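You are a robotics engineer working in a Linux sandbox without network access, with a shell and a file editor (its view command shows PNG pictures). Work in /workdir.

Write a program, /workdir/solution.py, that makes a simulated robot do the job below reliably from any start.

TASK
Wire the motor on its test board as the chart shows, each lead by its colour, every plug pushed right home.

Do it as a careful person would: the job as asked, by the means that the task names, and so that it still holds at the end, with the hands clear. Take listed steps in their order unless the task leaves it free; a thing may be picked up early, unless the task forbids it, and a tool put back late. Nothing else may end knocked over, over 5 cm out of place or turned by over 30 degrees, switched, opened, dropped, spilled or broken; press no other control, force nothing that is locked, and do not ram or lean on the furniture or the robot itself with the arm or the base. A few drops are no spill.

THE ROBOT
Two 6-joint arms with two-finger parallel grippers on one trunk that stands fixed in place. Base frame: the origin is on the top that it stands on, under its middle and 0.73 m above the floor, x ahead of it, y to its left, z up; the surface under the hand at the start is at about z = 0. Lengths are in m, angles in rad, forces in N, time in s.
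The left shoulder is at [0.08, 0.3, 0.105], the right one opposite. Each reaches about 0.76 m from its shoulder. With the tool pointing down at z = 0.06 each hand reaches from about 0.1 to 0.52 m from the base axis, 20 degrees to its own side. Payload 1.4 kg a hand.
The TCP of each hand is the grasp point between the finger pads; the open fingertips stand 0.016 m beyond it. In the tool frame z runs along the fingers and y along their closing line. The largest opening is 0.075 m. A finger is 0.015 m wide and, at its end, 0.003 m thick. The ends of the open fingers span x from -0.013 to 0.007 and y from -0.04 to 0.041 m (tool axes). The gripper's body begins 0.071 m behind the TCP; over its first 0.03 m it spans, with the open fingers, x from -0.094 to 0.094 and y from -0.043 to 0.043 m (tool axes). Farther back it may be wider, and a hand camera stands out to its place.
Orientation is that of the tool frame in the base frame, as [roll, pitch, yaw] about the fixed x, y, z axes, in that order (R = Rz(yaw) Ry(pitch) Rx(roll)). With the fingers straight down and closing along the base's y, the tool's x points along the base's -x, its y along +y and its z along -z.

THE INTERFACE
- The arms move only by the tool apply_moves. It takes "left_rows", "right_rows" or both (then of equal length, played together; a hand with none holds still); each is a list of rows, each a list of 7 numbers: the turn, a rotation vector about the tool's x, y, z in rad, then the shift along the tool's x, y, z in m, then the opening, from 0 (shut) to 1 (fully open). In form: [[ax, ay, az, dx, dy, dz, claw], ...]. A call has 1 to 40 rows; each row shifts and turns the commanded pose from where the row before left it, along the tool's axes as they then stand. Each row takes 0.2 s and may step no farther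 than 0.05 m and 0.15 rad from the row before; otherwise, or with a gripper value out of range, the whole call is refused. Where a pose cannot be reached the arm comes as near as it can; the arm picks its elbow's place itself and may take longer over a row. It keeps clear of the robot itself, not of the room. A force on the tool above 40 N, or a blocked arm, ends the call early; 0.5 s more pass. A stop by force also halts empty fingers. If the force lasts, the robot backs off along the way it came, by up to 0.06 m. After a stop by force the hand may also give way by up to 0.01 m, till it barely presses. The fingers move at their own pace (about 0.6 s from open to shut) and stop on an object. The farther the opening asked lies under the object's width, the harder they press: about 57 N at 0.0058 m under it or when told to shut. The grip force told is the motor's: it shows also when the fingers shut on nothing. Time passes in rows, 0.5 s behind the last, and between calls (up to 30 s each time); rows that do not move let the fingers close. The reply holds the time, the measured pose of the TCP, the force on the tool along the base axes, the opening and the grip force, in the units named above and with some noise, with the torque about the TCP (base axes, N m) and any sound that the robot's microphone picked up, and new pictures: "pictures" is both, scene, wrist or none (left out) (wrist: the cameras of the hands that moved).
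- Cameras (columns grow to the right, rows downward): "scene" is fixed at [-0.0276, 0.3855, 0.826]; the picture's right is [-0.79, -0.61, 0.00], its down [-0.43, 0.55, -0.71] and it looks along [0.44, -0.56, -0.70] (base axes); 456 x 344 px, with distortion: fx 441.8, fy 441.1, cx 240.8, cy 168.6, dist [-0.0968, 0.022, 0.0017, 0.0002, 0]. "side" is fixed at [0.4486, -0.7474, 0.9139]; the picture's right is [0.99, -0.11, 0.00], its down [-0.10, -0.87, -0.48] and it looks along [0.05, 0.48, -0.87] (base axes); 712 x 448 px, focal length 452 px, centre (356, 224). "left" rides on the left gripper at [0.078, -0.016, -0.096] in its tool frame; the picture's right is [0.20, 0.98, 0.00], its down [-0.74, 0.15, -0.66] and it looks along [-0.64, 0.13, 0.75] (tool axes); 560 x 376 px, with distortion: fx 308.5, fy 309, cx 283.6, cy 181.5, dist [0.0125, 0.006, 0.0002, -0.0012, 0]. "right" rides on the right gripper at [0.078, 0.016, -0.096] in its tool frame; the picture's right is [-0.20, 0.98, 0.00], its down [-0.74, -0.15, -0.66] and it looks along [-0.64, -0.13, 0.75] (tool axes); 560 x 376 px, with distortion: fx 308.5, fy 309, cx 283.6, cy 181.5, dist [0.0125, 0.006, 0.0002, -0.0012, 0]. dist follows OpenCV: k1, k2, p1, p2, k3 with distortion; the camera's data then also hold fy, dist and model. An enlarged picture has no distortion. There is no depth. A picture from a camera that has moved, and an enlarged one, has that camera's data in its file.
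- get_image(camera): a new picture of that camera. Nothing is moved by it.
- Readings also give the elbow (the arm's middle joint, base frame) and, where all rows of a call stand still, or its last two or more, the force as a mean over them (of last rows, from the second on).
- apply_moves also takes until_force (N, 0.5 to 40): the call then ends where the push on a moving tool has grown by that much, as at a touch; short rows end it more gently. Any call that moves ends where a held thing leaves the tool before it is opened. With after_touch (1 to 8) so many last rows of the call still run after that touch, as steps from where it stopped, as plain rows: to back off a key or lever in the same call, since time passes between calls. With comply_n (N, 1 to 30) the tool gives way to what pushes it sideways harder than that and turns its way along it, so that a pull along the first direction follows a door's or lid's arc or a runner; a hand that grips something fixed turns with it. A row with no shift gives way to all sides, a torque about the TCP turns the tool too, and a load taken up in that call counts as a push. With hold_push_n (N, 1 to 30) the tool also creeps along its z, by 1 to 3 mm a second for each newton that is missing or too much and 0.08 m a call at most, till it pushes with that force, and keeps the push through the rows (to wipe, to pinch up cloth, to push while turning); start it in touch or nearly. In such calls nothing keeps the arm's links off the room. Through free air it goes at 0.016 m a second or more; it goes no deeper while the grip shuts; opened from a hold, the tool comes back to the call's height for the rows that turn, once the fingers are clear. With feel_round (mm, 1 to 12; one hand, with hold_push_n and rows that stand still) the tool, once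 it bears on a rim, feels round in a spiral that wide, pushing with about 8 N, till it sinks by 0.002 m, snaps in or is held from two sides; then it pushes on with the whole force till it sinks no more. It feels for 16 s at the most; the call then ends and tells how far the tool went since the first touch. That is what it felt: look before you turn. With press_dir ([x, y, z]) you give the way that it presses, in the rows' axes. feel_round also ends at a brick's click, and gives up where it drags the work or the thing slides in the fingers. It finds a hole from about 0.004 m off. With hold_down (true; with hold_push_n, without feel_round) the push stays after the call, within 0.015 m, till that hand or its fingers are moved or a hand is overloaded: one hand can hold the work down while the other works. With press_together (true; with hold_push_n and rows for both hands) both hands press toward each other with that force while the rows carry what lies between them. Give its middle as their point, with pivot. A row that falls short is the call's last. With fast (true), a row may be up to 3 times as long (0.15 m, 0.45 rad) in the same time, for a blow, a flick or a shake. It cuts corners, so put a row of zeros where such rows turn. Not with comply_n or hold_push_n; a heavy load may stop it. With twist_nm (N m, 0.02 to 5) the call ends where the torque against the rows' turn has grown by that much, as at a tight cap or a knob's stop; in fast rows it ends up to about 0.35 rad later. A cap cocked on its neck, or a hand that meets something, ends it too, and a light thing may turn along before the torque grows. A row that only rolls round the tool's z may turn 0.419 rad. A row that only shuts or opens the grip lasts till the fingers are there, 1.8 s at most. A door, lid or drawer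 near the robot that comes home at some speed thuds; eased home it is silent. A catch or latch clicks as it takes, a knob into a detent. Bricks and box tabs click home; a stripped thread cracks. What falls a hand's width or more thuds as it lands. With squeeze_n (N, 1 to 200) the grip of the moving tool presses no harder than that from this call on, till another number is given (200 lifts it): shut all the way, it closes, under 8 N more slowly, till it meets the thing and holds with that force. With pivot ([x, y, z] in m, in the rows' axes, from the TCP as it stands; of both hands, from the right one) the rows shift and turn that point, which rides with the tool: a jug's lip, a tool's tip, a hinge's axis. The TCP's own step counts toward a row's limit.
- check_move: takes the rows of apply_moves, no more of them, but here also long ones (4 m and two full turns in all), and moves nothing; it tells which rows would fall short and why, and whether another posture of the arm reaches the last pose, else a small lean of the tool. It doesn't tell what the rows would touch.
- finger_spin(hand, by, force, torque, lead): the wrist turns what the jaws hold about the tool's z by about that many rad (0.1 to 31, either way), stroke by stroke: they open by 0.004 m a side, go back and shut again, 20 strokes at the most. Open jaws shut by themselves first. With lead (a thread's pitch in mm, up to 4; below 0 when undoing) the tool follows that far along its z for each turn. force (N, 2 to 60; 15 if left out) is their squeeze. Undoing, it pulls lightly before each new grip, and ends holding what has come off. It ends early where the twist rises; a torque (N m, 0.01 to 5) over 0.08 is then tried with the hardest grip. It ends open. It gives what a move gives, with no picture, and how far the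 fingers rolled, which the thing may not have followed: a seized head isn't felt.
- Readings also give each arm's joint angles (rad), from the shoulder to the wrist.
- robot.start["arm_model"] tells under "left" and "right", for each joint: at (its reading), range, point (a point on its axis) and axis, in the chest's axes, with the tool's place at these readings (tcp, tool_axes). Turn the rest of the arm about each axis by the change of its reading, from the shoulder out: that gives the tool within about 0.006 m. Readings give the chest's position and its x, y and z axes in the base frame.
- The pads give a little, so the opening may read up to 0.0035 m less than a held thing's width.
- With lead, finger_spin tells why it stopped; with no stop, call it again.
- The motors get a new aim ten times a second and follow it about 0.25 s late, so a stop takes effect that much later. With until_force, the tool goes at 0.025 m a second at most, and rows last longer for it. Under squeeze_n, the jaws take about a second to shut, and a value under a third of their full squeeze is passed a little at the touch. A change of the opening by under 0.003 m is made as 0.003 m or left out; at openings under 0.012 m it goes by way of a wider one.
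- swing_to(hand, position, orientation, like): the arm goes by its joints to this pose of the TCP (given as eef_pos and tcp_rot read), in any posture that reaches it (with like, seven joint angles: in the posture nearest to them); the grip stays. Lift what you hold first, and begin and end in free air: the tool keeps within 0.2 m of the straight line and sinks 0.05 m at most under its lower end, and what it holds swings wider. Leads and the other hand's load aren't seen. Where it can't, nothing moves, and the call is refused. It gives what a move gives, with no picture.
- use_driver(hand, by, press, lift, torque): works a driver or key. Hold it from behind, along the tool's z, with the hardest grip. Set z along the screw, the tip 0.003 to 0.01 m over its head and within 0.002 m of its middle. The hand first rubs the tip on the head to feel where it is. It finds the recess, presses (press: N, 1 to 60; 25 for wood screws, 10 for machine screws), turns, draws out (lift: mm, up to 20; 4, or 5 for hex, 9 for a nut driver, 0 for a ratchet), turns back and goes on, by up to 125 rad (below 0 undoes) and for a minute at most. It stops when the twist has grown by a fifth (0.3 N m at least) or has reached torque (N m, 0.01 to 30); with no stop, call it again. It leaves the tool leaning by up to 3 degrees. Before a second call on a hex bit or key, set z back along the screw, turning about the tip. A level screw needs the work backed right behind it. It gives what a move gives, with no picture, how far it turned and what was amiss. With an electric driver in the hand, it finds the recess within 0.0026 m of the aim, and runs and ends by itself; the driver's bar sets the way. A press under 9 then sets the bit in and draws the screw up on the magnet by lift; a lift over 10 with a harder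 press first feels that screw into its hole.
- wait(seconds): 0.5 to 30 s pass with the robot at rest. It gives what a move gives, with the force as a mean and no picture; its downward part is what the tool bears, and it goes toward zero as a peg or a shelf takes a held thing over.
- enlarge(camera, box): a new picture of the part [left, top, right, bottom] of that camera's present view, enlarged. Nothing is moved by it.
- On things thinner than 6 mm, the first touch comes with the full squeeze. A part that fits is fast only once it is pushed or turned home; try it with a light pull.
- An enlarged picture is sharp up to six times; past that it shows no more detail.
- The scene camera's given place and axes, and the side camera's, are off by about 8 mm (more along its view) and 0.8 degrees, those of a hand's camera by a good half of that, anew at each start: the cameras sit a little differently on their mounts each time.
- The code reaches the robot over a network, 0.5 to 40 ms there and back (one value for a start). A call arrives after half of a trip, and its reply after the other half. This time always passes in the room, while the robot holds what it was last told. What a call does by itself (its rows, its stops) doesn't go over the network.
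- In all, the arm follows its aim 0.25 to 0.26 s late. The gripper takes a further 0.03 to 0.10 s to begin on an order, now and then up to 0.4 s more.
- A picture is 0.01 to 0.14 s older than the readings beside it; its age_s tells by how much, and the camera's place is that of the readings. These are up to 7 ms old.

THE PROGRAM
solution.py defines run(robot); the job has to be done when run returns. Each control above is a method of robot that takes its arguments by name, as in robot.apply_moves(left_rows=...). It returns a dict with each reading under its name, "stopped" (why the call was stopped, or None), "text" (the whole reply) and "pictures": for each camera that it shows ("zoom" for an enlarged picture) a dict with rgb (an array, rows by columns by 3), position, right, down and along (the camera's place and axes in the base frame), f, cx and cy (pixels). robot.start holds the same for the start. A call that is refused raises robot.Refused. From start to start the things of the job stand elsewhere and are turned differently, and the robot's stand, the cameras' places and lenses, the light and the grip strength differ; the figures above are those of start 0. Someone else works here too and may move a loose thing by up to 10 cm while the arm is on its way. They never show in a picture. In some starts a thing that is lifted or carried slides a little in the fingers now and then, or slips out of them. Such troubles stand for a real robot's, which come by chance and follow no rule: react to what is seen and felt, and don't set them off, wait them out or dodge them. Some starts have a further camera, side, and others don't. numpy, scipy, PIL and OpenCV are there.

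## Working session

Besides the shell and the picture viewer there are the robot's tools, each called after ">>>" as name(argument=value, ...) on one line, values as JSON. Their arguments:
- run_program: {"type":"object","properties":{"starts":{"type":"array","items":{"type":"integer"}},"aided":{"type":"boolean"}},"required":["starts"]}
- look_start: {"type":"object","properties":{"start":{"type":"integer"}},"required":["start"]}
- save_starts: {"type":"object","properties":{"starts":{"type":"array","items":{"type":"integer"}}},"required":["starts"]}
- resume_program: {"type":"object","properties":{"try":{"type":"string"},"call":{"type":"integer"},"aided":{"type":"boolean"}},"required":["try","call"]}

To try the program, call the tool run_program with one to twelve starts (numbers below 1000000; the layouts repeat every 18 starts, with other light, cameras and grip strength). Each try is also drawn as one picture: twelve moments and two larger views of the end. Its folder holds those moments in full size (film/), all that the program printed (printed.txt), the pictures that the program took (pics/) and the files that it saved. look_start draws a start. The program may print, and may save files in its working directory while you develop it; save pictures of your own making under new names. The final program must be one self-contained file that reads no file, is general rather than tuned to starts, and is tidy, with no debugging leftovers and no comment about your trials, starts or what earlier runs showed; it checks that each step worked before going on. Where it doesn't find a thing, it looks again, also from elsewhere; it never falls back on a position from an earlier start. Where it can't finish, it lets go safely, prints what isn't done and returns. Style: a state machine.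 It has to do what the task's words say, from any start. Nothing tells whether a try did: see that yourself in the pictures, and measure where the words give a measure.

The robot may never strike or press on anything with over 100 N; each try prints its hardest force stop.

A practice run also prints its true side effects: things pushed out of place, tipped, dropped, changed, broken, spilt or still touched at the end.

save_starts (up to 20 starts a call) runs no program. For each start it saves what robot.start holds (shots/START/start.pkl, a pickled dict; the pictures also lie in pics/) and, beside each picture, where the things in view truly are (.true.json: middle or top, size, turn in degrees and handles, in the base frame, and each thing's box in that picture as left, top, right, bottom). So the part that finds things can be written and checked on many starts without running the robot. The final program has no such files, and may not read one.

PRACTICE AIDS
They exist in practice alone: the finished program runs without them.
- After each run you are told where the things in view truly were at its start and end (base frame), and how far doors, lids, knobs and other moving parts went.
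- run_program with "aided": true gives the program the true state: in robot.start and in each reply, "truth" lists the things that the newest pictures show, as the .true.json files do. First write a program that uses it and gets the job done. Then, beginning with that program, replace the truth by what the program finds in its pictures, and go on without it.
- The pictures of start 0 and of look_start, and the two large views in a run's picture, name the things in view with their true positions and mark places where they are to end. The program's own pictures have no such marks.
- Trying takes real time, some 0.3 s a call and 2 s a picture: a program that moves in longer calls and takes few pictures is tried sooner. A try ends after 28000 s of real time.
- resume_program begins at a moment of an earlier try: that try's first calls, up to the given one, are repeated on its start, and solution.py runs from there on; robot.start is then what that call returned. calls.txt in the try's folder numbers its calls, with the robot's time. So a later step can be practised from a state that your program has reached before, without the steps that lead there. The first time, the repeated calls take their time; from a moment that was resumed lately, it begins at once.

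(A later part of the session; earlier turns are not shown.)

```bash
cd /workdir && cmp solution.py w/sol_final1.py && ls runs/063_start216/pics | wc -l && ls runs/063_start216/pics | sed -n '1,12p' && ls runs/063_start211/pics | tail -30 && grep -n -E "swing_to" runs/063_start216/calls.txt | tr '\n' ';' | cut -c1-900; echo; for d in runs/04[2-9]_* runs/05[0-6]_* runs/061_*; do s=${d##*start}; if [ $((s%18)) = 0 ] && [ -f $d/log.txt ]; then echo == $d; grep -A9 -m1 "^seek green" $d/log.txt | cut -c1-170; grep -c "^pick green" $d/log.txt; fi; done
```

```text
410
000_left.json
000_left.png
000_right.json
000_right.png
000_scene.json
000_scene.png
000_side.json
000_side.png
001_scene.json
001_scene.png
011_right.json
011_right.png
916_left.json
916_left.png
917_zoom.json
917_zoom.png
946_zoom.json
946_zoom.png
949_zoom.json
949_zoom.png
959_left.json
959_left.png
962_left.json
962_left.png
965_left.json
965_left.png
966_zoom.json
966_zoom.png
969_left.json
969_left.png
970_zoom.json
970_zoom.png
991_left.json
991_left.png
994_left.json
994_left.png
995_zoom.json
995_zoom.png
998_left.json
998_left.png
999_zoom.json
999_zoom.png
2:2 3.4 s swing_to;7:7 7.9 s swing_to;48:48 76.7 s swing_to;68:68 105.3 s swing_to;120:120 162.9 s swing_to;132:132 185.7 s swing_to;164:164 215.7 s swing_to;199:199 260.1 s swing_to;217:217 286.4 s swing_to;252:252 319.6 s swing_to;369:369 452.3 s swing_to;422:422 517.8 s swing_to;457:457 550.8 s swing_to;487:487 572.5 s swing_to;515:515 599.2 s swing_to;558:558 681.0 s swing_to;571:571 695.4 s swing_to;596:596 732.4 s swing_to;606:606 750.7 s swing_to;627:627 773.5 s swing_to;644:644 803.6 s swing_to;683:683 863.9 s swing_to;710:710 891.9 s swing_to;713:713 894.9 s swing_to;843:843 1041.8 s swing_to;867:867 1067.2 s swing_to;890:890 1088.0 s swing_to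;979:979 1176.8 s swing_to;984:984 1181.1 s swing_to;1129:1129 1422.4 s swing_to;1146:1146 1463.2 s swing_to;1150:1150 1467.4 s swing_to;

== runs/044_start18
seek green E call 565
plan green E call 568
  plan right [0.178 0.25  0.006] 159 1.64 1 [  0. -35. -10.] 126
approach green E call 568
  lying True [-0.611  0.507  0.   ] 0 1.79 fit [-0.652 -0.086 -0.66 ] [2.368 1.694] 0.77
pick green E call 572
  lying True [ 0.621 -1.122  0.66 ] -2 1.67 fit [-0.813  1.888  0.493] [ 1.311 -0.204] 0.69
  gap 0.028 [ 4.855  3.684 -7.588]
TROUBLE the fingers do not get down to the plug
choose green E call 585
9
== runs/047_start18
seek green E call 35
plan green E call 38
  plan right [0.179 0.242 0.006] 159 1.95 1 [-36. -15. -25.] 150
approach green E call 38
  lying True [ 1.654  5.736 -0.   ] 1 1.99 fit [  1.291   0.204 -10.619] [1.263 2.833] 0.67
TROUBLE the plug is not where it was
choose green E call 45
seek green E call 45
plan green E call 48
  plan right [0.175 0.239 0.006] 160 1.93 1 [-36. -15. -25.] 150
4
== runs/048_start18
0
== runs/049_start36
seek green E call 817
plan green E call 838
  plan right [0.174 0.246 0.006] 160 1.77 1 [-36. -15. -25.] 153
approach green E call 838
  lying True [ 3.073 -1.251 -0.   ] 0 1.79 fit [ 0.436 -0.396 -3.77 ] [1.037 1.518] 0.72
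pick green E call 843
  lying True [-0.084  0.702  3.77 ] -1 1.79 fit [ 0.24  -0.19  -3.127] [1.157 1.184] 0.77
  gap 0.035 [ 4.847  5.035 -7.931] 0.034 -6.7
  grip 0.0 [-3.758 -2.793 17.412] 76
TROUBLE the grip missed the plug
3
== runs/050_start0
0
== runs/052_start54
0
== runs/053_start54
seek green E call 521
plan green E call 524
  plan right [0.177 0.246 0.006] 159 1.87 1 [-36. -15. -25.] 150
approach green E call 524
  lying True [1.543 0.22  0.   ] 1 2.01 fit [ 0.744  0.56  -5.777] [1.24  4.127] 0.72
pick green E call 529
  lying True [-2.403  3.725  5.777] 0 2.02 fit [ 1.202 -0.204 -4.828] [-0.241  1.019] 0.65
  gap 0.04 [ 4.378  5.464 -7.818] 0.035 -6.5
  grip 0.0 [-1.491 -3.125 10.625] 81
TROUBLE the grip missed the plug
6
```

View /workdir/runs/063_start216/film.png

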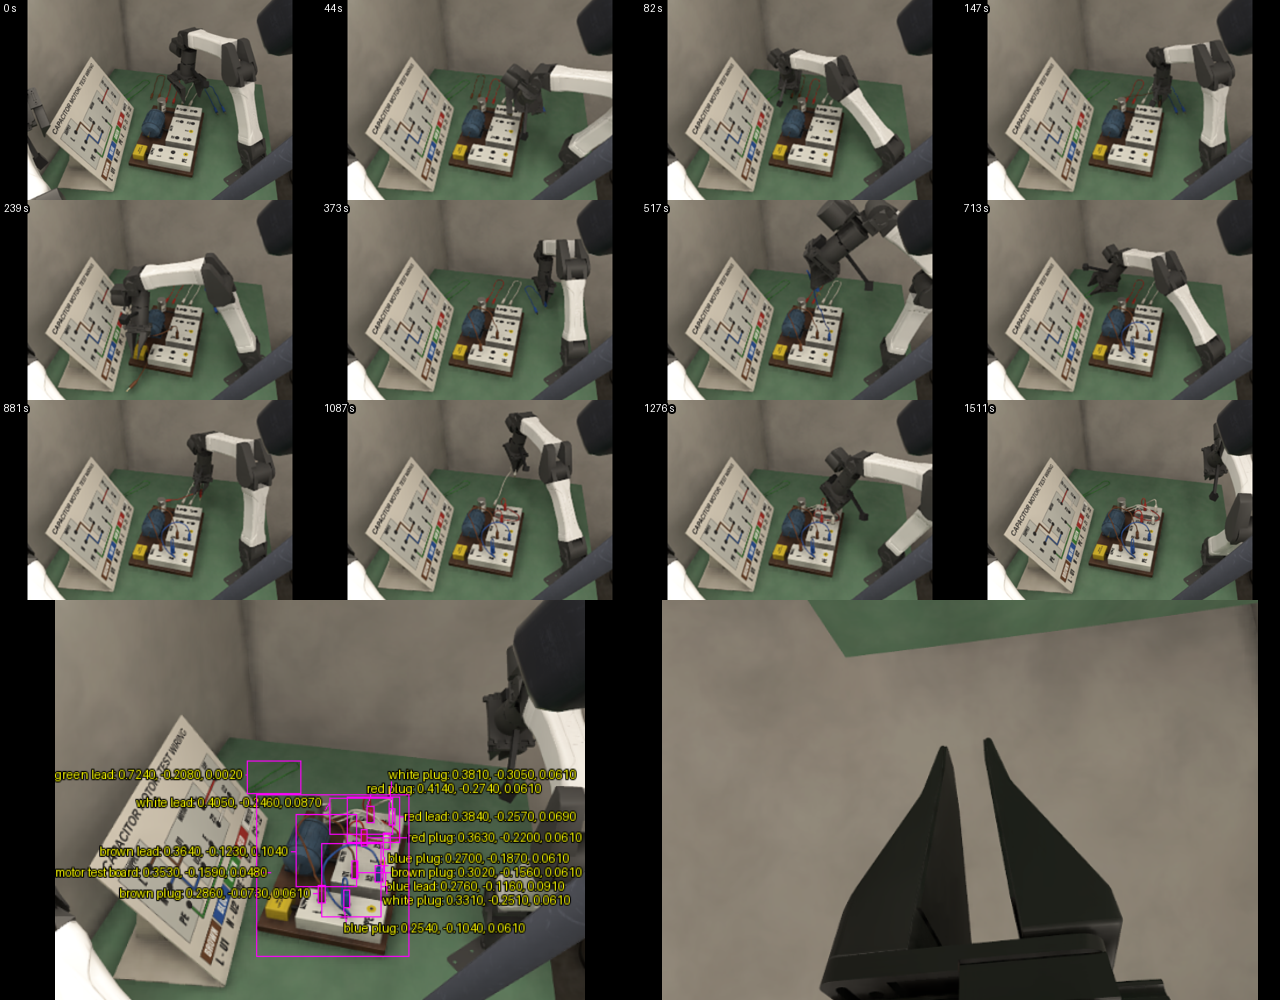

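```bash
cd /workdir; ls; wc -l s/*; cat s/h_plans*
```

```text
__pycache__
pics
runs
s
shots
solution.py
start0
w
   128 s/a_geo.py
    75 s/b_view.py
   147 s/c_board.py
    61 s/d_room.py
   336 s/e_arm.py
   107 s/f_calib.py
   254 s/g_plugs.py
   190 s/h_plans.py
   891 s/i_job.py
  2189 total


# ------------------------------------------------------------------- plans
GRIP_BACK, DEEP_GRIP, LEAD_REACH = .038, .033, .3
OPEN_TO_LOOK, OPEN_TO_PASS = .045, .028
WORK_ANGLE, STEEPEST_GRIP, UPRIGHT_ANGLE, WALL_HEIGHT = rad(29), rad(50), rad(12), .028
INWARD = 1.55
CAMERA_STALK = np.array([(.087, 0, -.106), (.06, 0, -.11)])


def held_plug(angle, ahead=GRIP_BACK):
    axis = np.array([np.sin(angle), 0, np.cos(angle)])
    return Plug(GRIP_POINT + ahead * axis, axis)


def plug_balls(plug):
    return np.c_[plug.at(np.array([.003, .023, .033, .043])), [.003, .007, .007, .007]]


def plug_solid(plug):
    middle = plug.at(MIDDLE)
    return solid(flat(*middle[:2], bearing(plug.axis)), (-.02, .028, 0, 0), middle[2] + .004, rounding=.005)


def camera_pose(arm, target, side, tilt, distance):
    """The tool's pose that has `target` in the picture a little above the fingertips."""
    R = attitude(side, tilt)
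    return frame(R, target - R @ (distance * unit([-.4, 0, .92]) + arm.mount[:3, 3]))


class Sight:
    """Spots that are to be seen, best from a `distance` and with the view at an `angle` to a `normal`, past some `screens`."""

    def __init__(self, spots, screens, distance, angle=0., normal=UP):
        self.spots, self.screens, self.distance, self.angle, self.normal = spots, np.array(screens), distance, angle, normal
        self.weights = np.ones(len(spots))

    def quality(self, arm, T, screened=True):
        """How well the hand's camera sees each spot when the tool has the pose T."""
        camera = T @ arm.mount
        uv, lines = arm.lens.project(ap(inv(camera), self.spots)), camera[:3, 3] - self.spots
        plain = arm.lens.holds(uv, 30) & ~np.isnan(arm.lens.sample(uv[None])[0, :, 0])
        if screened:
            along = self.spots + np.multiply.outer(np.linspace(.06, .8, 15), lines)
            plain &= distances(self.screens, along.reshape(-1, 3)).reshape(15, -1).min(0) > 0
        far = np.linalg.norm(lines, axis=1) / self.distance - 1
        askew = np.arccos(np.clip(unit(lines) @ self.normal, -1, 1)) - self.angle
        return plain * np.exp(-(far / .6) ** 2 - (askew / .9) ** 2)

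    def vantage(self, arm, solids, used):
        """Joint angles for the look that shows the most, away from the eyes already `used`; None if there are none."""
        def worth(q, screened=True):
            T = arm.pose(q)
            apart = min([np.linalg.norm(ap(T, arm.mount[:3, 3]) - eye) for eye in used] + [.12])
            return self.weights @ self.quality(arm, T, screened) * (.04 + apart) / (12 + np.linalg.norm(q - arm.q))

        rng, options = np.random.default_rng(len(used)), []
        for spot in rng.choice(self.spots, 1500, p=self.weights / self.weights.sum()):
            target = spot + rng.normal(0, .12 * self.distance, 3)
            T = camera_pose(arm, target, bearing(arm.base - target) + rng.uniform(-2, 2), rng.uniform(-.7, .9),
                            self.distance * rng.uniform(.7, 1.5))
            options.append(arm.reach(T, .08) if T[2, 3] > .09 else None)
        options = (q for q in options if q is not None and q[0] * np.sign(arm.base[1]) > -INWARD)
        options = sorted(options, key=partial(worth, screened=False), reverse=True)
        return max(islice((q for q in options if arm.room(q, solids, OPEN_TO_LOOK) > .025), 20), key=worth, default=None)


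class Grasp:
    """A way to take a lying plug: its pin toward the camera (+1) or away (-1), and the tool's skew, roll and tilt."""

    def __init__(self, way, skew, roll, tilt):
        self.way, self.skew, self.roll, self.tilt = way, rad(skew), rad(roll), rad(tilt)
        self.square = abs(roll) <= 15 and abs(skew) <= 12 and abs(tilt) <= 35
        self.cost = np.interp(abs(roll), [0, 20, 35], [0, 30, 130]) + .7 * abs(tilt + 5) + 1.2 * abs(skew)
        self.cost += 35 * (way < 0) + 15 * (tilt > 15) + 70 * (not self.square)
        self.gap = OPEN_TO_PASS + (.012 + .013 * abs(np.sin(self.skew))) / np.cos(self.skew) - .012

    def pose(self, plug):
        along = bearing(plug.axis) + self.skew
        R = rotv(heading(along) * self.roll) @ attitude(along + np.pi * (self.way < 0), self.tilt)
        return frame(R, plug.at(GRIP_BACK) - R @ GRIP_POINT)


GRASPS = sorted((Grasp(way, skew, roll, tilt) for way in (1, -1) for skew in range(-48, 49, 12) for roll in range(-35, 36, 5)
                 for tilt in range(-35, 46, 5)), key=lambda grasp: grasp.cost)


def plan_grasp(arm, plug, solids, failed=(), chosen=None):
    """The best way for this arm to take a lying plug, and its cost; or None.

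    Tool poses like those that have `failed` cost more, and the way already `chosen` less."""
    plug = Plug(plug.tip + max(BODY_RADIUS - plug.at(GRIP_BACK)[2], 0) * UP, plug.axis)
    least, enough = (-.003, 0) if plug.at(GRIP_BACK)[2] > .02 else (.002, .009)
    best = (None, np.inf)
    for grasp in [chosen, *GRASPS] if chosen else GRASPS:
        if grasp.cost >= best[1]:
            break
        T = grasp.pose(plug)
        q = arm.reach(T, .05)
        if q is not None and arm.reach(shifted(T, -.03 * T[:3, 2])) is not None:
            room = arm.room(q, solids, grasp.gap, -.02)
            alike = sum(np.linalg.norm(D[:3, 3]) < .02 and np.linalg.norm(logr(D[:3, :3])) < rad(20)
                        for D in (inv(T) @ F for F in failed))
            if room > least:
                cost = grasp.cost + 12000 * max(enough - room, 0) + 3000 * max(BASE_BERTH - arm.hand_room(q, grasp.gap), 0)
                cost += 60 * alike - 25 * (grasp is chosen)
                best = min(best, (grasp, cost), key=lambda option: option[1])
    return best


class Rearing:
    """Turning a held plug about its tip, which rests at `spot` on a wall that lies ahead along `toward`.

    The plug's lean from the vertical goes from `lean` to UPRIGHT_ANGLE, the tool's tilt from `tilt` to `last_tilt`."""

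    def __init__(self, spot, toward, held, angle, steepest):
        self.spot, self.toward, self.last_tilt = spot, toward, angle - UPRIGHT_ANGLE
        self.length = (held.tip - GRIP_POINT) @ held.axis - PIN_RADIUS
        self.lean = min(grip_angle(held) - self.last_tilt, steepest)
        self.tilt = grip_angle(held) - self.lean

    def pose(self, lean, tilt):
        """The hand rises a little faster than the arc, so that the tip slides up the wall and does not jam."""
        R, rise = attitude(bearing(self.toward), tilt), .006 * (self.lean - lean)
        return frame(R, self.spot + rise * UP + self.length * (UP * np.cos(lean) - self.toward * np.sin(lean)) - R @ GRIP_POINT)

    def poses(self):
        stages = (self.lean, self.tilt), (min(self.lean, rad(35)), self.tilt), (UPRIGHT_ANGLE, self.last_tilt)
        return [self.pose(*stage) for stage in stages]


def hook_risk(T, cables):
    """How near the hand's camera comes to the cables, whose loops would catch on its stalk; 0 if it stays well away."""
    return max(1 - distances(cables, ap(T, CAMERA_STALK)).min() / .07, 0) ** 2


def plan_rearing(arm, held, angle, B, solids, cables, anchor):
    """The best place on a block's wall, in reach of the lead's `anchor`, for rearing the plug to a grip `angle`; or None."""
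    sites = [(x, y, turn) for x, turn, block in ((BLOCKS[0][0], 0, BLOCKS[0]), (BLOCKS[2][1], np.pi, BLOCKS[2]))
             for y in np.arange(block[2] + .016, block[3] - .015, .011)]
    sites += [(x, block[2], np.pi / 2) for block in BLOCKS for x in np.arange(block[0] + .016, block[1] - .015, .012)]
    options, here = [], arm.T[:3, 3]
    for x, y, turn in sites:
        spot = ap(B, [x, y, WALL_HEIGHT] - PIN_RADIUS * heading(turn))
        if anchor is not None and np.linalg.norm(spot - anchor) > LEAD_REACH - .05:
            continue
        zones = cables if anchor is None else np.r_[cables, [post(np.eye(4), anchor + .06 * unit(spot - anchor), .008, .16)]]
        for skew, steepest in product(rad([0, -13, 13, -26, 26]), rad([66, 72])):
            rearing = Rearing(spot, B[:3, :3] @ heading(turn + skew), held, angle, steepest)
            poses = rearing.poses()
            cost = .25 * np.linalg.norm(spot - here) + .6 * skew ** 2 + .3 * steepest + max(hook_risk(T, zones) for T in poses)
            cost += 1.5 * max(ap(inv(B) @ poses[-1], CAMERA_STALK[0])[1], -.085)
            cost += 3 * max(.24 - np.linalg.norm((poses[0][:3, 3] - arm.base)[:2]), 0)
            options.append((cost, rearing))
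    best = (np.inf, None)
    for cost, rearing in sorted(options, key=lambda option: option[0]):
        if cost > best[0]:
            break
        way = [arm.reach(T, .06) for T in rearing.poses()]
        if all(q is not None for q in way):
            room = min(arm.room(q, solids, laden=False) for q in way)
            if room > .001:
                best = min(best, (cost + 8 * max(.008 - room, 0), rearing), key=lambda option: option[0])
    return best[1]


def plugging_pose(held, hole, up, side):
    """The tool's pose that has the held plug along `up` with its tip at `hole`, and the camera toward the bearing `side`."""
    R = attitude(side, grip_angle(held))
    R = rotv(np.cross(R @ held.axis, -up)) @ R
    return frame(R, hole - R @ held.tip)


def plan_plugging(arm, held, hole, solids, cables, jammed):
    """The cost of putting the held plug into a socket, endless if it is held too much askew for that, and the camera's bearing.

    Bearings like those at which the plug has `jammed` cost more."""
    best = (np.inf, None)
    for turn in rad(np.arange(-100, 101, 10)):
        side = bearing(arm.base - hole) + turn
        poses = [plugging_pose(held, hole + height * UP, UP, side) for height in (.03, -PIN_LENGTH)]
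        way = [arm.reach(T, margin) for T, margin in zip(poses, (.04, .07))]
        if all(q is not None for q in way):
            bend = arm.bend(way[1], held.tip, -28 * UP)
            room = min(arm.room(way[1], solids, OPEN_TO_PASS, laden=False), arm.hand_room(way[1] + .8 * bend, 0))
            cost = .7 * abs(turn) + 100 * max(.015 - room, 0) + 2 * np.linalg.norm(bend[3:]) + 4 * hook_risk(poses[1], cables)
            cost += sum(.5 * np.exp(-(wrap(side - old) / .3) ** 2) for old in jammed)
            if room > .001 and cost < best[0] and (Q_LOW < way[1] + bend).all() and (way[1] + bend < Q_HIGH).all():
                best = (cost, side)
    return best
```

```bash
cd /workdir; cat s/i_job*
```

```text
# ------------------------------------------------------------------ the job
HOIST, TRAILING = .54, .23  # the height at which a lead hangs free, and how far from the socket its other plug is to lie
PROUD = .0015  # a plug that stands out of its socket by more than this is pressed again
SURE = 1.48  # the score from which a loose plug needs no second look
ROUND, ROUNDS, PATIENCE = 8, 3, 50  # attempts on a lead before the others get a turn, turns of a lead, troubles in all
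IN_HAND = np.array([.012, 0, .022])
PARKED = np.array([(.6, -.55, .35, 1., 0, 0), (.3, -.7, .35, 1.2, 0, 0), (.15, -.85, .35, 1.25, 0, 0)])


class Job:
    """The state machine. Each state is a method that returns the next one, or raises Trouble."""

    def __init__(self, robot):
        self.robot = robot
        self.arms = [Arm(robot, hand) for hand in ('left', 'right')]
        self.arm = self.worker = None  # the arm that moves now, and the one nearer to the board
        self.B = self.C = self.wiring = None  # the poses of board and chart, and each colour's two sockets
        self.calibrated, self.views = [], []
        self.loose = {colour: [] for colour in COLOURS}
        self.seated, self.proud = {}, set()  # the colour in each socket, and the sockets whose plug is not right home

        # the plug in work
        self.colour = self.socket = self.anchor = None  # the anchor is the lead's other end, once that is plugged in
        self.plug = self.grasp = self.held = None  # `plug` is in the base's axes, `held` in the tool's
        self.held_views, self.upright, self.landed = [], False, None
        self.bearing = self.mouth = self.up = self.goal = None

        # the attempts made so far in this job, so that the next one differs and they come to an end
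        self.eyes, self.failed = [], []
        self.paid_out, self.jammed = {colour: [] for colour in COLOURS}, {name: [] for name in SOCKETS}
        self.tries, self.looks, self.presses = dict.fromkeys(COLOURS, 0), dict.fromkeys(SOCKETS, 0), dict.fromkeys(SOCKETS, 0)
        self.troubles, self.setbacks, self.misses, self.shaken = 0, 0, 0, False

        self.cameras = [name for name in ('scene', 'side') if name in robot.start['pictures']]
        self.fixtures = trunk_solids() + [cube(robot.start['pictures'][name]['position'], .07) for name in self.cameras]

    # ---- what stands in the room
    def other(self):
        return self.arms[self.arm is self.arms[0]]

    def standing(self):
        return [post(self.B, SOCKETS[name], BODY_RADIUS, .09) for name in self.seated if name != self.socket]

    def cables(self, height=.16):
        """Where the cables of the seated plugs may be; the loop of a whole lead falls toward the motor."""
        zones = []
        for colour in COLOURS:
            ends = np.array([SOCKETS[name] for name in self.seated if self.seated[name] == colour])
            if len(ends):
                (x0, y0), (x1, y1) = ends.min(0), ends.max(0)
                zones.append(solid(self.B, (x0, x1, y0, .07 if len(ends) > 1 else y1), height, rounding=.008))
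        return np.reshape(zones, (-1, 16))

    def solids(self, cables=0., arm=None):
        """What the moving arm must keep clear of, with cables up to a height; or the `arm`, once the other has made way."""
        other = self.arms[(arm or self.arm) is self.arms[0]]
        chart = [solid(self.B, (-.28, .28, .125, .45), .28)] if self.C is None else chart_solids(self.C)
        limbs = [] if other is self.arm else [cube(ball[:3], ball[3]) for ball in other.balls(other.q, FULL_GAP)[0][::-2]]
        return np.array([*self.fixtures, post(np.eye(4), other.base, BASE_RADIUS, BASE_TOP), *board_solids(self.B), *chart,
                         *limbs, *self.standing(), *(self.cables(cables) if cables else [])])

    def clutter(self):
        """The solids together with the loose plugs."""
        return np.array([*self.solids(), *(plug_solid(plug) for plugs in self.loose.values() for plug in plugs)])

    def hole(self, name):
        return ap(self.B, [*SOCKETS[name], TOP])

    def farness(self, name):
        """How far a socket lies toward the end of the board that is away from the working arm, where plugs are best reared."""
        return -np.sign(ap(inv(self.B), self.worker.base)[0]) * SOCKETS[name][0]

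    def cramped(self, name):
        return np.linalg.norm((self.hole(name) - self.worker.base)[:2]) < .16

    def ends(self, colour):
        return sorted(self.wiring[colour], key=self.farness, reverse=True)

    def leads(self):
        """The leads in their turn: those at the far end last, and at each end the back row first, before a loop is in its way."""
        return sorted(self.wiring, key=lambda colour: (sum(map(self.farness, self.wiring[colour])) > 0,
                                                       -sum(SOCKETS[name][1] for name in self.wiring[colour])))

    def plugging(self, arm, held, name):
        return plan_plugging(arm, held, self.hole(name), self.solids(arm=arm), self.cables(), self.jammed[name])

    def best_hold(self, *names):
        """The arm and the hold on a plug that suit these sockets best."""
        def cost(arm, angle):
            costs = [sum(self.plugging(arm, held_plug(angle + slip), name)[0] for name in names) for slip in rad([0, -2, 4, 8])]
            mean = (costs[0] + np.minimum(costs[1:], 5 * len(names)).sum()) / 4
            return mean + 3 * abs(angle - WORK_ANGLE) + 6 * (arm is not self.worker)

        options = [(cost(arm, angle), arm, angle) for arm in self.arms for angle in rad(np.arange(-3, 48, 4))]
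        least, arm, angle = min(options, key=lambda option: option[0])
        P('  hold', names, arm.hand, round(deg(angle)), round(least, 2))  #D
        if least == np.inf:
            raise Trouble(f'no hand reaches {" and ".join(names)}')
        return arm, held_plug(angle)

    # ---- moving
    def travel(self, q, floor=.02, pace=1., rest=3):
        """Go to joint angles by a clear way. A plug whose lead is fast at its other end stays within the cable's reach."""
        if q is None:
            raise Trouble('a place is out of reach')
        arm, leash = self.arm, (self.anchor, LEAD_REACH) if self.held and self.anchor is not None else None
        arm.follow(arm.route(q, self.solids(.14), floor=floor, leash=leash), pace=pace, rest=rest)

    def swing_over(self, goal):
        """Carry a plug over the fast end of its lead in a wide arc, which draws the cable up and out of the board's gaps."""
        arm, start = self.arm, self.arm.T[:3, 3]
        if self.anchor is None or np.linalg.norm((goal - start)[:2]) < .16:
            return
        if not self.upright:
            start = self.anchor + (LEAD_REACH - .01) * unit((start - self.anchor) * [1, 1, 0])
            start[0] = max(start[0], .12)
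        for t in (0, .15, .4, .7):
            stops = (self.over(start + t * (goal - start), height) for height in np.arange(.38, .09, -.02))
            reach = LEAD_REACH - .008 * (t == 0)
            q = next((q for q in stops if q is not None and np.linalg.norm(arm.pose(q)[:3, 3] - self.anchor) < reach), None)
            if q is not None and arm.room(q, self.solids(.14)) > .01:
                self.travel(q, pace=.7, rest=0)

    def drape(self):
        """Come to a socket near the arm's base from the motor's side, so that the loop falls that way and not on the base."""
        if self.anchor is not None and self.cramped(self.socket):
            self.travel(self.over((self.hole(self.socket) + self.anchor) / 2 + .12 * self.B[:3, 1], .22), pace=.5)
            film(self)  #D

    def come_over(self, T):
        """Go above the pose T, as high over the cables as the arm can reach."""
        out = unit((T[:3, 3] - self.arm.base) * [1, 1, 0])
        poses = [shifted(T, height * UP + away * out) for height in (.085, .06, .04, .02) for away in (0, .02, -.02)]
        self.travel(next((q for q in map(self.arm.reach, poses) if q is not None), None), floor=.04, pace=.7)

    def shift(self, by, pace=.5, rest=3):
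        self.arm.follow(self.arm.line(shifted(self.arm.T, by)), pace=pace, rest=rest)

    def over(self, at, height):
        """Joint angles that have the hand over a place, leaning no more than it must."""
        out = (at - self.arm.base) * [1, 1, 0]
        at = self.arm.base + unit(out) * np.clip(np.linalg.norm(out), .2 + .2 * height, .62 - .2 * height) + height * UP
        return self.arm.lean(frame(attitude(bearing(-out), 0), at))

    def hold(self, plug):
        self.held = plug
        self.arm.load = np.zeros((0, 4)) if plug is None else plug_balls(plug)

    def grips(self):
        return self.arm.gap == 0 and .008 < self.arm.span < .0135

    def let_go(self):
        self.arm.grip(OPEN_TO_PASS)
        self.hold(None)
        self.shift(.05 * unit(3 * UP - self.arm.T[:3, 2]))

    def park(self):
        """Draw the arm in and turn it to its own side; less far if that is toward the walls behind the table."""
        arm = self.arm
        walls = np.array([solid(self.B, (-2, 2, .36, 2), 2.), solid(self.B, (.76, 2, -2, 2), 2.)])
        places = PARKED * [np.sign(arm.base[1]), 1, 1, 1, 1, 1]
        q = next((q for q in places if arm.room(q, walls) > .02), places[-1])
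        self.travel(np.r_[arm.q[0], q[1:]], rest=0)
        self.travel(q)

    def use(self, arm):
        """Make this the moving arm, after the other one has been put out of its way."""
        if arm is not self.arm:
            self.arm = self.arms[arm is self.arms[0]]
            self.park()
            self.arm = arm
        if arm not in self.calibrated:
            self.calibrate()

    # ---- seeing
    def screens(self):
        return board_solids(self.B) + chart_solids(self.C)

    def face(self, sight):
        """Bring the hand's camera where it has the best sight, from elsewhere than lately; tells whether that could be done."""
        self.arm.gap = .015
        q = sight.vantage(self.arm, self.solids(.16), self.eyes)
        if q is not None:
            self.eyes.append(ap(self.arm.pose(q), self.arm.mount[:3, 3]))
            self.travel(q, floor=.06)
        return q is not None

    def calibrate(self):
        """Look at the board from many sides, and learn from that how the arm's readings err."""
        arm, start, rng, sights, views = self.arm, self.B, np.random.default_rng(0), [], []
        arm.gap = FULL_GAP
        while len(sights) < 8:
            if len(views) > 24:
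                raise Trouble('the board is not seen well enough')
            solids, wary, options = self.solids(.16), len(sights) < 2, []
            for _ in range(600):
                target = ap(self.B, [rng.uniform(-.1, .12), rng.uniform(-.1, -.03), TOP])
                q = arm.reach(camera_pose(arm, target, bearing(arm.base - target) + rng.uniform(-1.7, 1.7), rng.uniform(0, .7),
                                          rng.uniform(.28 if wary else .19, .42)), .1)
                if q is not None and arm.room(q, solids, floor=.08) > (.03 if wary else .02):
                    novelty = min([np.linalg.norm((q - read) * [2, 1, 1, 1, 2, 1]) for read, _ in views] + [9])
                    options.append((novelty - .4 * np.linalg.norm(q - arm.q), q))
            if not options:
                raise Trouble('no place to look at the board from')
            arm.follow(arm.route(max(options, key=lambda option: option[0])[1], solids, .03 if wary else .015, .06), rest=4)
            view = arm.look()
            views.append((arm.read, view))
            CB = match_discs(view, inv(view.T) @ self.B, .06 if len(sights) < 3 else .025)
            if CB is not None:
                CB, covariance, rims = fit_edges(view, CB, .01)
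                if (rims > .6).sum() >= 3:
                    sights.append((arm.read, view, CB, covariance))
                    self.B = calibrate(arm, sights, start, .002 if self.calibrated else .015)
        P('cal', arm.hand, len(views), 0, 0, deg(arm.offset), self.B[:2, 3], deg(bearing(self.B[:, 0])))  #D
        for read, view in views:
            view.T = arm.pose(read + arm.error(read + arm.offset)) @ arm.mount
            self.views.append(view)
        if self.calibrated:
            self.B = start
        self.calibrated.append(arm)

    def survey(self):
        """Bring the places of the loose plugs up to date from a new picture; returns those of the lead in work that it shows."""
        view, seen = self.arm.look(), {}
        supports, screens = np.array(board_solids(self.B)), np.array(chart_solids(self.C)[:1] + self.standing())
        for colour, known in self.loose.items():
            count = 2 - list(self.seated.values()).count(colour)
            found = find_loose(view, colour, supports, screens) if count else []
            seen[colour] = [plug for plug in found if plug.score > 1.2][:count]
            hidden = [plug for plug in known if np.isnan(view.sample(view.pixels(plug.at(np.array([[0, MIDDLE]]))))).any()
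                      and all(np.linalg.norm(plug.tip - other.tip) > .015 for other in seen[colour])]
            self.loose[colour] = (seen[colour] + hidden)[:count]
        import sys; keep(sys._getframe(1).f_code.co_name.replace('refine', 'near'), self, loose={c: [(p.tip, p.axis, p.score) for p in ps] for c, ps in seen.items()})  #D
        return seen[self.colour]

    def refine(self, within):
        """Find the chosen plug again, now from close by and `within` a distance of its place; None if it is not seen."""
        def moved(plug):
            return np.linalg.norm(plug.at(MIDDLE) - self.plug.at(MIDDLE))

        seen = min((plug for plug in self.survey() if moved(plug) < within), key=moved, default=None)
        likely = seen and (seen.score > SURE or seen.axis @ self.plug.axis > .7 and moved(seen) < .02)
        for rough in filter(None, (seen, self.plug) if likely else (self.plug, seen)):
            at = ap(inv(self.arm.T), rough.at(.027))
            fit = self.arm.sees(at) and fit_loose(self.arm.look(at, .11), self.colour, rough)
            P('  lying', rough is seen, (rough.at(MIDDLE) - self.plug.at(MIDDLE)) * 1000, round(deg(wrap(bearing(rough.axis) - bearing(self.plug.axis)))), round(rough.score, 2), 'fit', *([(fit.at(MIDDLE) - rough.at(MIDDLE)) * 1000, deg([wrap(bearing(fit.axis) - bearing(rough.axis)), fit.axis[2]]), round(fit.score, 2)] if fit else [None]))  #D
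            keep('lying', self, rough=(rough.tip, rough.axis), fit=((fit or rough).tip, (fit or rough).axis))  #D
            if fit:
                return fit
        return seen if likely and seen.score > 1.6 - .1 * self.setbacks else None

    def look_in_hand(self):
        if not self.grips():
            raise Trouble('the plug is gone from the fingers')
        return self.arm.look(IN_HAND, .1)

    def measure_held(self, *views):
        """Find the plug between the fingers; the views since it last moved there count together."""
        mount = self.arm.mount
        plug = find_held(views, mount, self.colour, self.held, rad(np.arange(-15, 26, 5)))
< truncated lines 263-579 >
...np.arcsin(np.clip((rearing.spot - ap(arm.T, GRIP_POINT)) @ toward / rearing.length, -1, 1))
            trace.append(f'{push:.1f}:{deg(lean):.0f}+{deg(np.arcsin(arm.T[:3, 2] @ -toward)):.0f}/{(ap(arm.T, GRIP_POINT)[2] - rearing.length * np.cos(lean)) * 1000:.0f}')  #D
            if lean + tilt < angle + rad(4):
                break
            push = np.clip(push + np.interp(before - lean, rad([2, 6, 14]), [.7, 0, -1.]), 1.5, 3 / np.cos(min(lean, rad(65))))
        P('  arc', *trace)  #D
        arm.grip(0)
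        self.hold(held_plug(angle))
        self.shift(.01 * UP - .03 * toward)
        self.held_views, first = [], self.look_in_hand()
        self.shift(.03 * UP)
        self.measure_held(first, self.look_in_hand())
        if not .028 < (self.held.tip - GRIP_POINT) @ self.held.axis < .047:
            raise Trouble('the plug is not held by its body')
        self.upright = True
        if self.anchor is None and self.landed != self.side(self.hole(self.socket)):
            self.landed = self.side(self.hole(self.socket))
            return self.hoist
        return self.hover

    # ---- the states: plugging it in
    def hover(self):
        """Bring the plug over its socket, till it sits in the fingers as it was thought to."""
        arm, hole = self.arm, self.hole(self.socket)
        for _ in range(4):
            angle = grip_angle(self.held)
            if angle > STEEPEST_GRIP:
                return self.lay
            self.bearing = self.plugging(arm, self.held, self.socket)[1]
            P('  plugging', arm.hand, round(self.plugging(arm, self.held, self.socket)[0], 2), self.bearing and round(deg(wrap(self.bearing - bearing(arm.base - hole)))))  #D
            if self.bearing is None:
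                return self.relay
            self.swing_over(hole)
            self.drape()
            self.come_over(plugging_pose(self.held, hole, UP, self.bearing))
            first = self.look_in_hand()
            arm.follow(arm.line(plugging_pose(self.held, hole + .015 * UP, UP, self.bearing), self.held.tip), pace=.5, rest=3)
            self.measure_held(first, self.look_in_hand())
            if abs(grip_angle(self.held) - angle) < rad(6):
                return self.aim
        raise Trouble('the plug keeps turning in the fingers')

    def spares(self):
        return [name for name in SOCKETS if name not in self.seated and name not in self.wiring[self.colour]]

    def relay(self):
        """The plug is held too much askew for its socket: set it into a spare one, where it can be gripped anew."""
        arm, hold = self.best_hold(self.socket)
        costs = {name: self.plugging(self.arm, self.held, name)[0] + self.plugging(arm, hold, name)[0] +
                 10 * np.linalg.norm(self.hole(name) - self.hole(self.socket)) for name in self.spares()}
        if min(costs.values(), default=np.inf) == np.inf:
            return self.lay
        self.socket = min(costs, key=costs.get)
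        return self.hover

    def aim(self):
        """Bring the pin's tip just above the socket's mouth, as the hand's camera has both."""
        arm, board = self.arm, self.board_here()[0]
        self.mouth, self.up = ap(board, [*SOCKETS[self.socket], TOP]), board[:3, 2]
        aside = .0013 * heading(2.4 * self.misses) * (self.misses > 1)
        self.goal = plugging_pose(self.held, self.mouth + aside, self.up, self.bearing)
        arm.follow(arm.line(shifted(self.goal, .005 * self.up), self.held.tip, .004), pace=.3)
        arm.settle(shifted(self.goal, .0025 * self.up), self.held.tip, .0008, upright=.3)
        P('  aimed', self.off())  #D
        return self.enter

    def off(self):  #D
        return (self.arm.miss(self.goal, self.held.tip, 57.3) * [1000, 1000, 1000, 1, 1, 1]).round(1)  #D

    def bear(self, force, rock=0.):
        """Push the held plug along its socket; tells whether it was heard to snap in."""
        return 'snap' in self.arm.push(self.held.tip, -force * self.up, rock)

    def depth(self):
        return (self.mouth - ap(self.arm.T, self.held.tip)) @ self.up

    def enter(self):
        """Set the pin in lightly. If it stands on the rim instead, learn from that touch where its tip is."""
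        arm, sunk = self.arm, shifted(self.goal, -.004 * self.up)
        arm.follow(arm.line(sunk, self.held.tip, .003), pace=.2)
        trace = [self.off()[:3]]  #D
        for _ in range(3):
            if self.depth() < .0025:
                arm.settle(sunk, self.held.tip, .0005, upright=.3, tries=1)
                trace.append(self.off()[:3])  #D
        self.bear(5)
        trace.append(self.off()[:3])  #D
        if .0025 < self.depth() < .0065:
            self.bear(8, .02)
        P('  entry', *trace, 'N', self.off())  #D
        if self.depth() > .0065:
            self.misses = 0
            return self.press
        self.misses, self.held_views, angle = self.misses + 1, [], grip_angle(self.held)
        self.bear(1.5)
        first, board = self.look_in_hand(), inv(arm.T) @ self.board_here()[0]
        self.shift(.015 * self.up, .3)
        self.measure_held(first, self.look_in_hand())
        mouth, up, eye = ap(board, [*SOCKETS[self.socket], TOP]), board[:3, 2], arm.mount[:3, 3]
        tip = eye + (self.held.tip - eye) * ((mouth - eye) @ up) / ((self.held.tip - eye) @ up)
        P('  MISS', (self.held.tip - mouth) * 1000, (tip - mouth) * 1000)  #D
        if self.misses > 5:
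            raise Trouble('the pin does not find the socket')
        if abs(grip_angle(self.held) - angle) > rad(5):
            return self.hover
        if np.linalg.norm(tip - self.held.tip) < .003 and np.linalg.norm(tip - mouth) > .002:
            self.hold(Plug(tip, self.held.axis))
        return self.aim

    def press(self):
        """Push harder by steps, rocking the plug if it sticks, till one step after the snap or till the robot ends the push."""
        snapped = False
        trace = []  #D
        try:
            for force, rock in ((9, 0), (11.5, 0), (14, 0), (16.5, 0), (18, .025), (20, .04), (23, .04), (26, .05)):
                before, snapped = snapped, self.bear(force, rock * (not snapped)) or snapped
                trace.append(f'{force}:{self.off()[2]}/{self.arm.reply[self.arm.hand + "_contact_force"][2]}' + '*' * snapped)  #D
                if before:
                    break
        except Stopped:
            P('  STOPPED')  #D
            snapped = self.depth() > .0065
        P('  press', *trace, self.off())  #D
        self.bear(2)
        if not snapped: self.arm.look(IN_HAND, .1); keep('wall', self)  #D
        if snapped or self.socket in self.seated:
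            return self.release
        self.withdraw()
        self.jammed[self.socket].append(self.bearing)
        if len(self.jammed[self.socket]) % 4 == 0:
            raise Trouble('the plug does not snap in')
        self.held_views = []
        return self.hover

    def release(self):
        """Let the plug go, and see whether it is right home."""
        name = self.socket
        if name not in self.seated:
            self.seated[name] = self.colour
            self.loose[self.colour] = self.loose[self.colour][:self.anchor is None]
        self.looks[name] = 0
        self.proud.discard(name)
        self.let_go()
        self.judge(name, *self.board_here(0))
        film(self)  #D
        self.shift(.05 * UP, rest=0)
        return self.choose

    # ---- the states: checking and putting right
    def judge(self, name, board, rims):
        """Take note of a plug that stands proud or is gone; tells whether the picture shows how things are."""
        out = self.standing_out(board, name)
        if out is None and rims[name] > .85:
            del self.seated[name]
        elif out is not None and out > PROUD:
            self.proud.add(name)
        return out is not None or name not in self.seated

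    def inspect(self):
        """Look the plugs over, since a dragged cable may have lifted one. One that is never seen well is pressed again."""
        names = [name for name in SOCKETS if name in self.seated and self.looks[name] < 3]
        if not names:
            return self.finish
        self.use(self.worker)
        self.socket = None
        names = [name for name in names if np.linalg.norm(self.hole(name) - self.hole(names[0])) < .095]
        for name in names:
            self.looks[name] += 1
        self.face(Sight(np.array([self.hole(name) + .015 * UP for name in names]), self.screens(), .19, .8))
        sight = self.board_here(0)
        for name in names:
            if self.judge(name, *sight):
                self.looks[name] = 3
            elif self.looks[name] == 3 and not self.presses[name]:
                self.proud.add(name)
        return self.choose

    def regrip(self, back, *later):
        """Grip the plug that stands in the socket, so far `back` from its tip and in a way that suits `later` sockets too."""
        name = self.socket
        arm, held = self.best_hold(name, *later)
        held = held_plug(grip_angle(held), back)
        self.use(arm)
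        self.bearing, arm.gap = self.plugging(arm, held, name)[1], OPEN_TO_PASS + .004
        if self.bearing is None:
            raise Trouble('the other arm is in the way')
        T = plugging_pose(held, self.hole(name), UP, self.bearing)
        self.come_over(T)
        arm.follow(arm.line(shifted(T, .025 * UP)), pace=.5, rest=3)
        board = self.board_here(0)[0]
        out = self.standing_out(board, name)
        self.mouth, self.up = ap(board, [*SOCKETS[name], TOP]), board[:3, 2]
        self.goal = plugging_pose(held, self.mouth, self.up, self.bearing)
        T = shifted(self.goal, ((out or 0) - PIN_LENGTH) * self.up)
        arm.follow(arm.line(T), pace=.4)
        arm.settle(T, GRIP_POINT, .0015, tries=4)
        arm.grip(0)
        P('  regripped', arm.span, (arm.miss(T, GRIP_POINT, 57.3) * [1000, 1000, 1000, 1, 1, 1]).round(1)); film(self)  #D
        if not self.grips():
            if out is None:
                del self.seated[name]
            raise Trouble('the grip missed the plug')
        self.held_views, self.upright, self.misses = [], True, 0
        self.hold(held)

    def reseat(self):
        """Press a plug again that stands proud."""
        self.regrip(GRIP_BACK)
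        return self.press

    def move_over(self):
        """Take the plug from the spare socket to its own.

        Rather than pass the lead's other plug, which would twist a loop toward the arm's base, move that one on first."""
        name, other = sorted(self.ends(self.colour), key=self.seated.__contains__)
        between = (self.hole(other) - self.hole(name)) @ (self.hole(other) - self.hole(self.socket)) < 0
        if other in self.seated and between and self.cramped(name):
            self.take_up(self.colour, other)
        self.regrip(DEEP_GRIP, name)
        self.withdraw()
        self.socket = name
        return self.hover

    def withdraw(self):
        """Pull the held plug, harder by steps, till its pin is clear of the socket."""
        for force in range(3, 25, 2):
            self.bear(-force, .03 * (force > 12))
            P('  pull', force, self.off(), self.arm.span)  #D
            if self.depth() < .002:
                break
        clear = self.depth() < .002 and self.grips()
        self.bear(0)
        if not clear:
            self.seated[self.socket] = self.colour
            self.proud.add(self.socket)
            raise Trouble('the plug is not drawn')
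        self.seated.pop(self.socket, None)
        self.arm.follow(self.arm.line(shifted(self.goal, .015 * self.up), self.held.tip), pace=.4, rest=0)
        self.shift(.06 * UP, rest=0)

    def unplug(self):
        """Draw the lead's first plug again, so that the lead can be paid out afresh."""
        self.socket = next(name for name in self.seated if self.seated[name] == self.colour)
        self.regrip(DEEP_GRIP)
        self.withdraw()
        self.anchor, self.landed, self.setbacks = None, self.side(self.mouth), 0
        self.plug = self.held.moved(self.arm.T)
        return self.hoist

    def open_up(self):
        """Open the fingers. A plug that they still carry is first lowered as far as there is room."""
        arm, solids = self.arm, self.solids()
        if self.grips() and self.socket not in self.seated:
            way = arm.line(shifted(arm.T, -arm.T[2, 3] * UP), step=.005)
            with suppress(Trouble):
                arm.follow(list(takewhile(lambda q: arm.room(q, solids, OPEN_TO_PASS) > .003, way)), pace=.4)
        self.let_go()
        if self.socket in self.seated:
            self.judge(self.socket, *self.board_here(0))
        return self.choose

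    def finish(self):
        """Take the hand clear of the board."""
        if self.arm is not None:
            self.park()
        film(self, .3)  #D
        return None

    def recover(self, state, why):
        """The state that follows when one has had trouble."""
        self.troubles, self.setbacks = self.troubles + 1, self.setbacks + 1
        if state == self.finish:
            return None
        if self.wiring is None:
            return self.find_board if self.setbacks < 3 else self.finish
        self.shaken |= state in (self.rear, self.hover, self.aim, self.enter, self.reseat, self.move_over, self.unplug)
        self.shaken |= isinstance(why, Stopped) and state != self.locate
        if self.held and self.grips() and self.socket not in self.seated and state not in (self.lay, self.open_up):
            return self.lay
        if self.arm.gap == 0:
            return self.open_up
        if self.troubles > PATIENCE:
            return self.finish
        if self.anchor is not None and state in (self.seek, self.plan, self.approach, self.pick) and self.setbacks % 3 == 0:
            return self.unplug
        return self.choose

    def report(self):
        if self.wiring is None:
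            print('Not done: the board or the chart was not made out, so nothing is wired.')
        for colour, names in (self.wiring or {}).items():
            for name in names:
                if self.seated.get(name) != colour:
                    print(f'Not done: the {colour} lead is not plugged into {name}.')
                elif name in self.proud:
                    print(f'Not done: the {colour} plug in {name} is not right home.')


def run(robot):
    job = Job(robot)
    state = job.find_board
    while state:
        P(state.__name__, getattr(job, 'colour', ''), getattr(job, 'socket', ''), 'call', robot.calls)  #D
        try:
            state = state()
        except Exception as why:
            P('TROUBLE', why if isinstance(why, Trouble) else traceback.format_exc()); film(job)  #D
            TROUBLES.append(why)  #D
            if len(TROUBLES) > STOP: return  #D
            print(f'Trouble in {state.__name__}: {why}')
            state = job.recover(state, why)
        if robot.calls > LIMIT: return  #D
    job.report()
```

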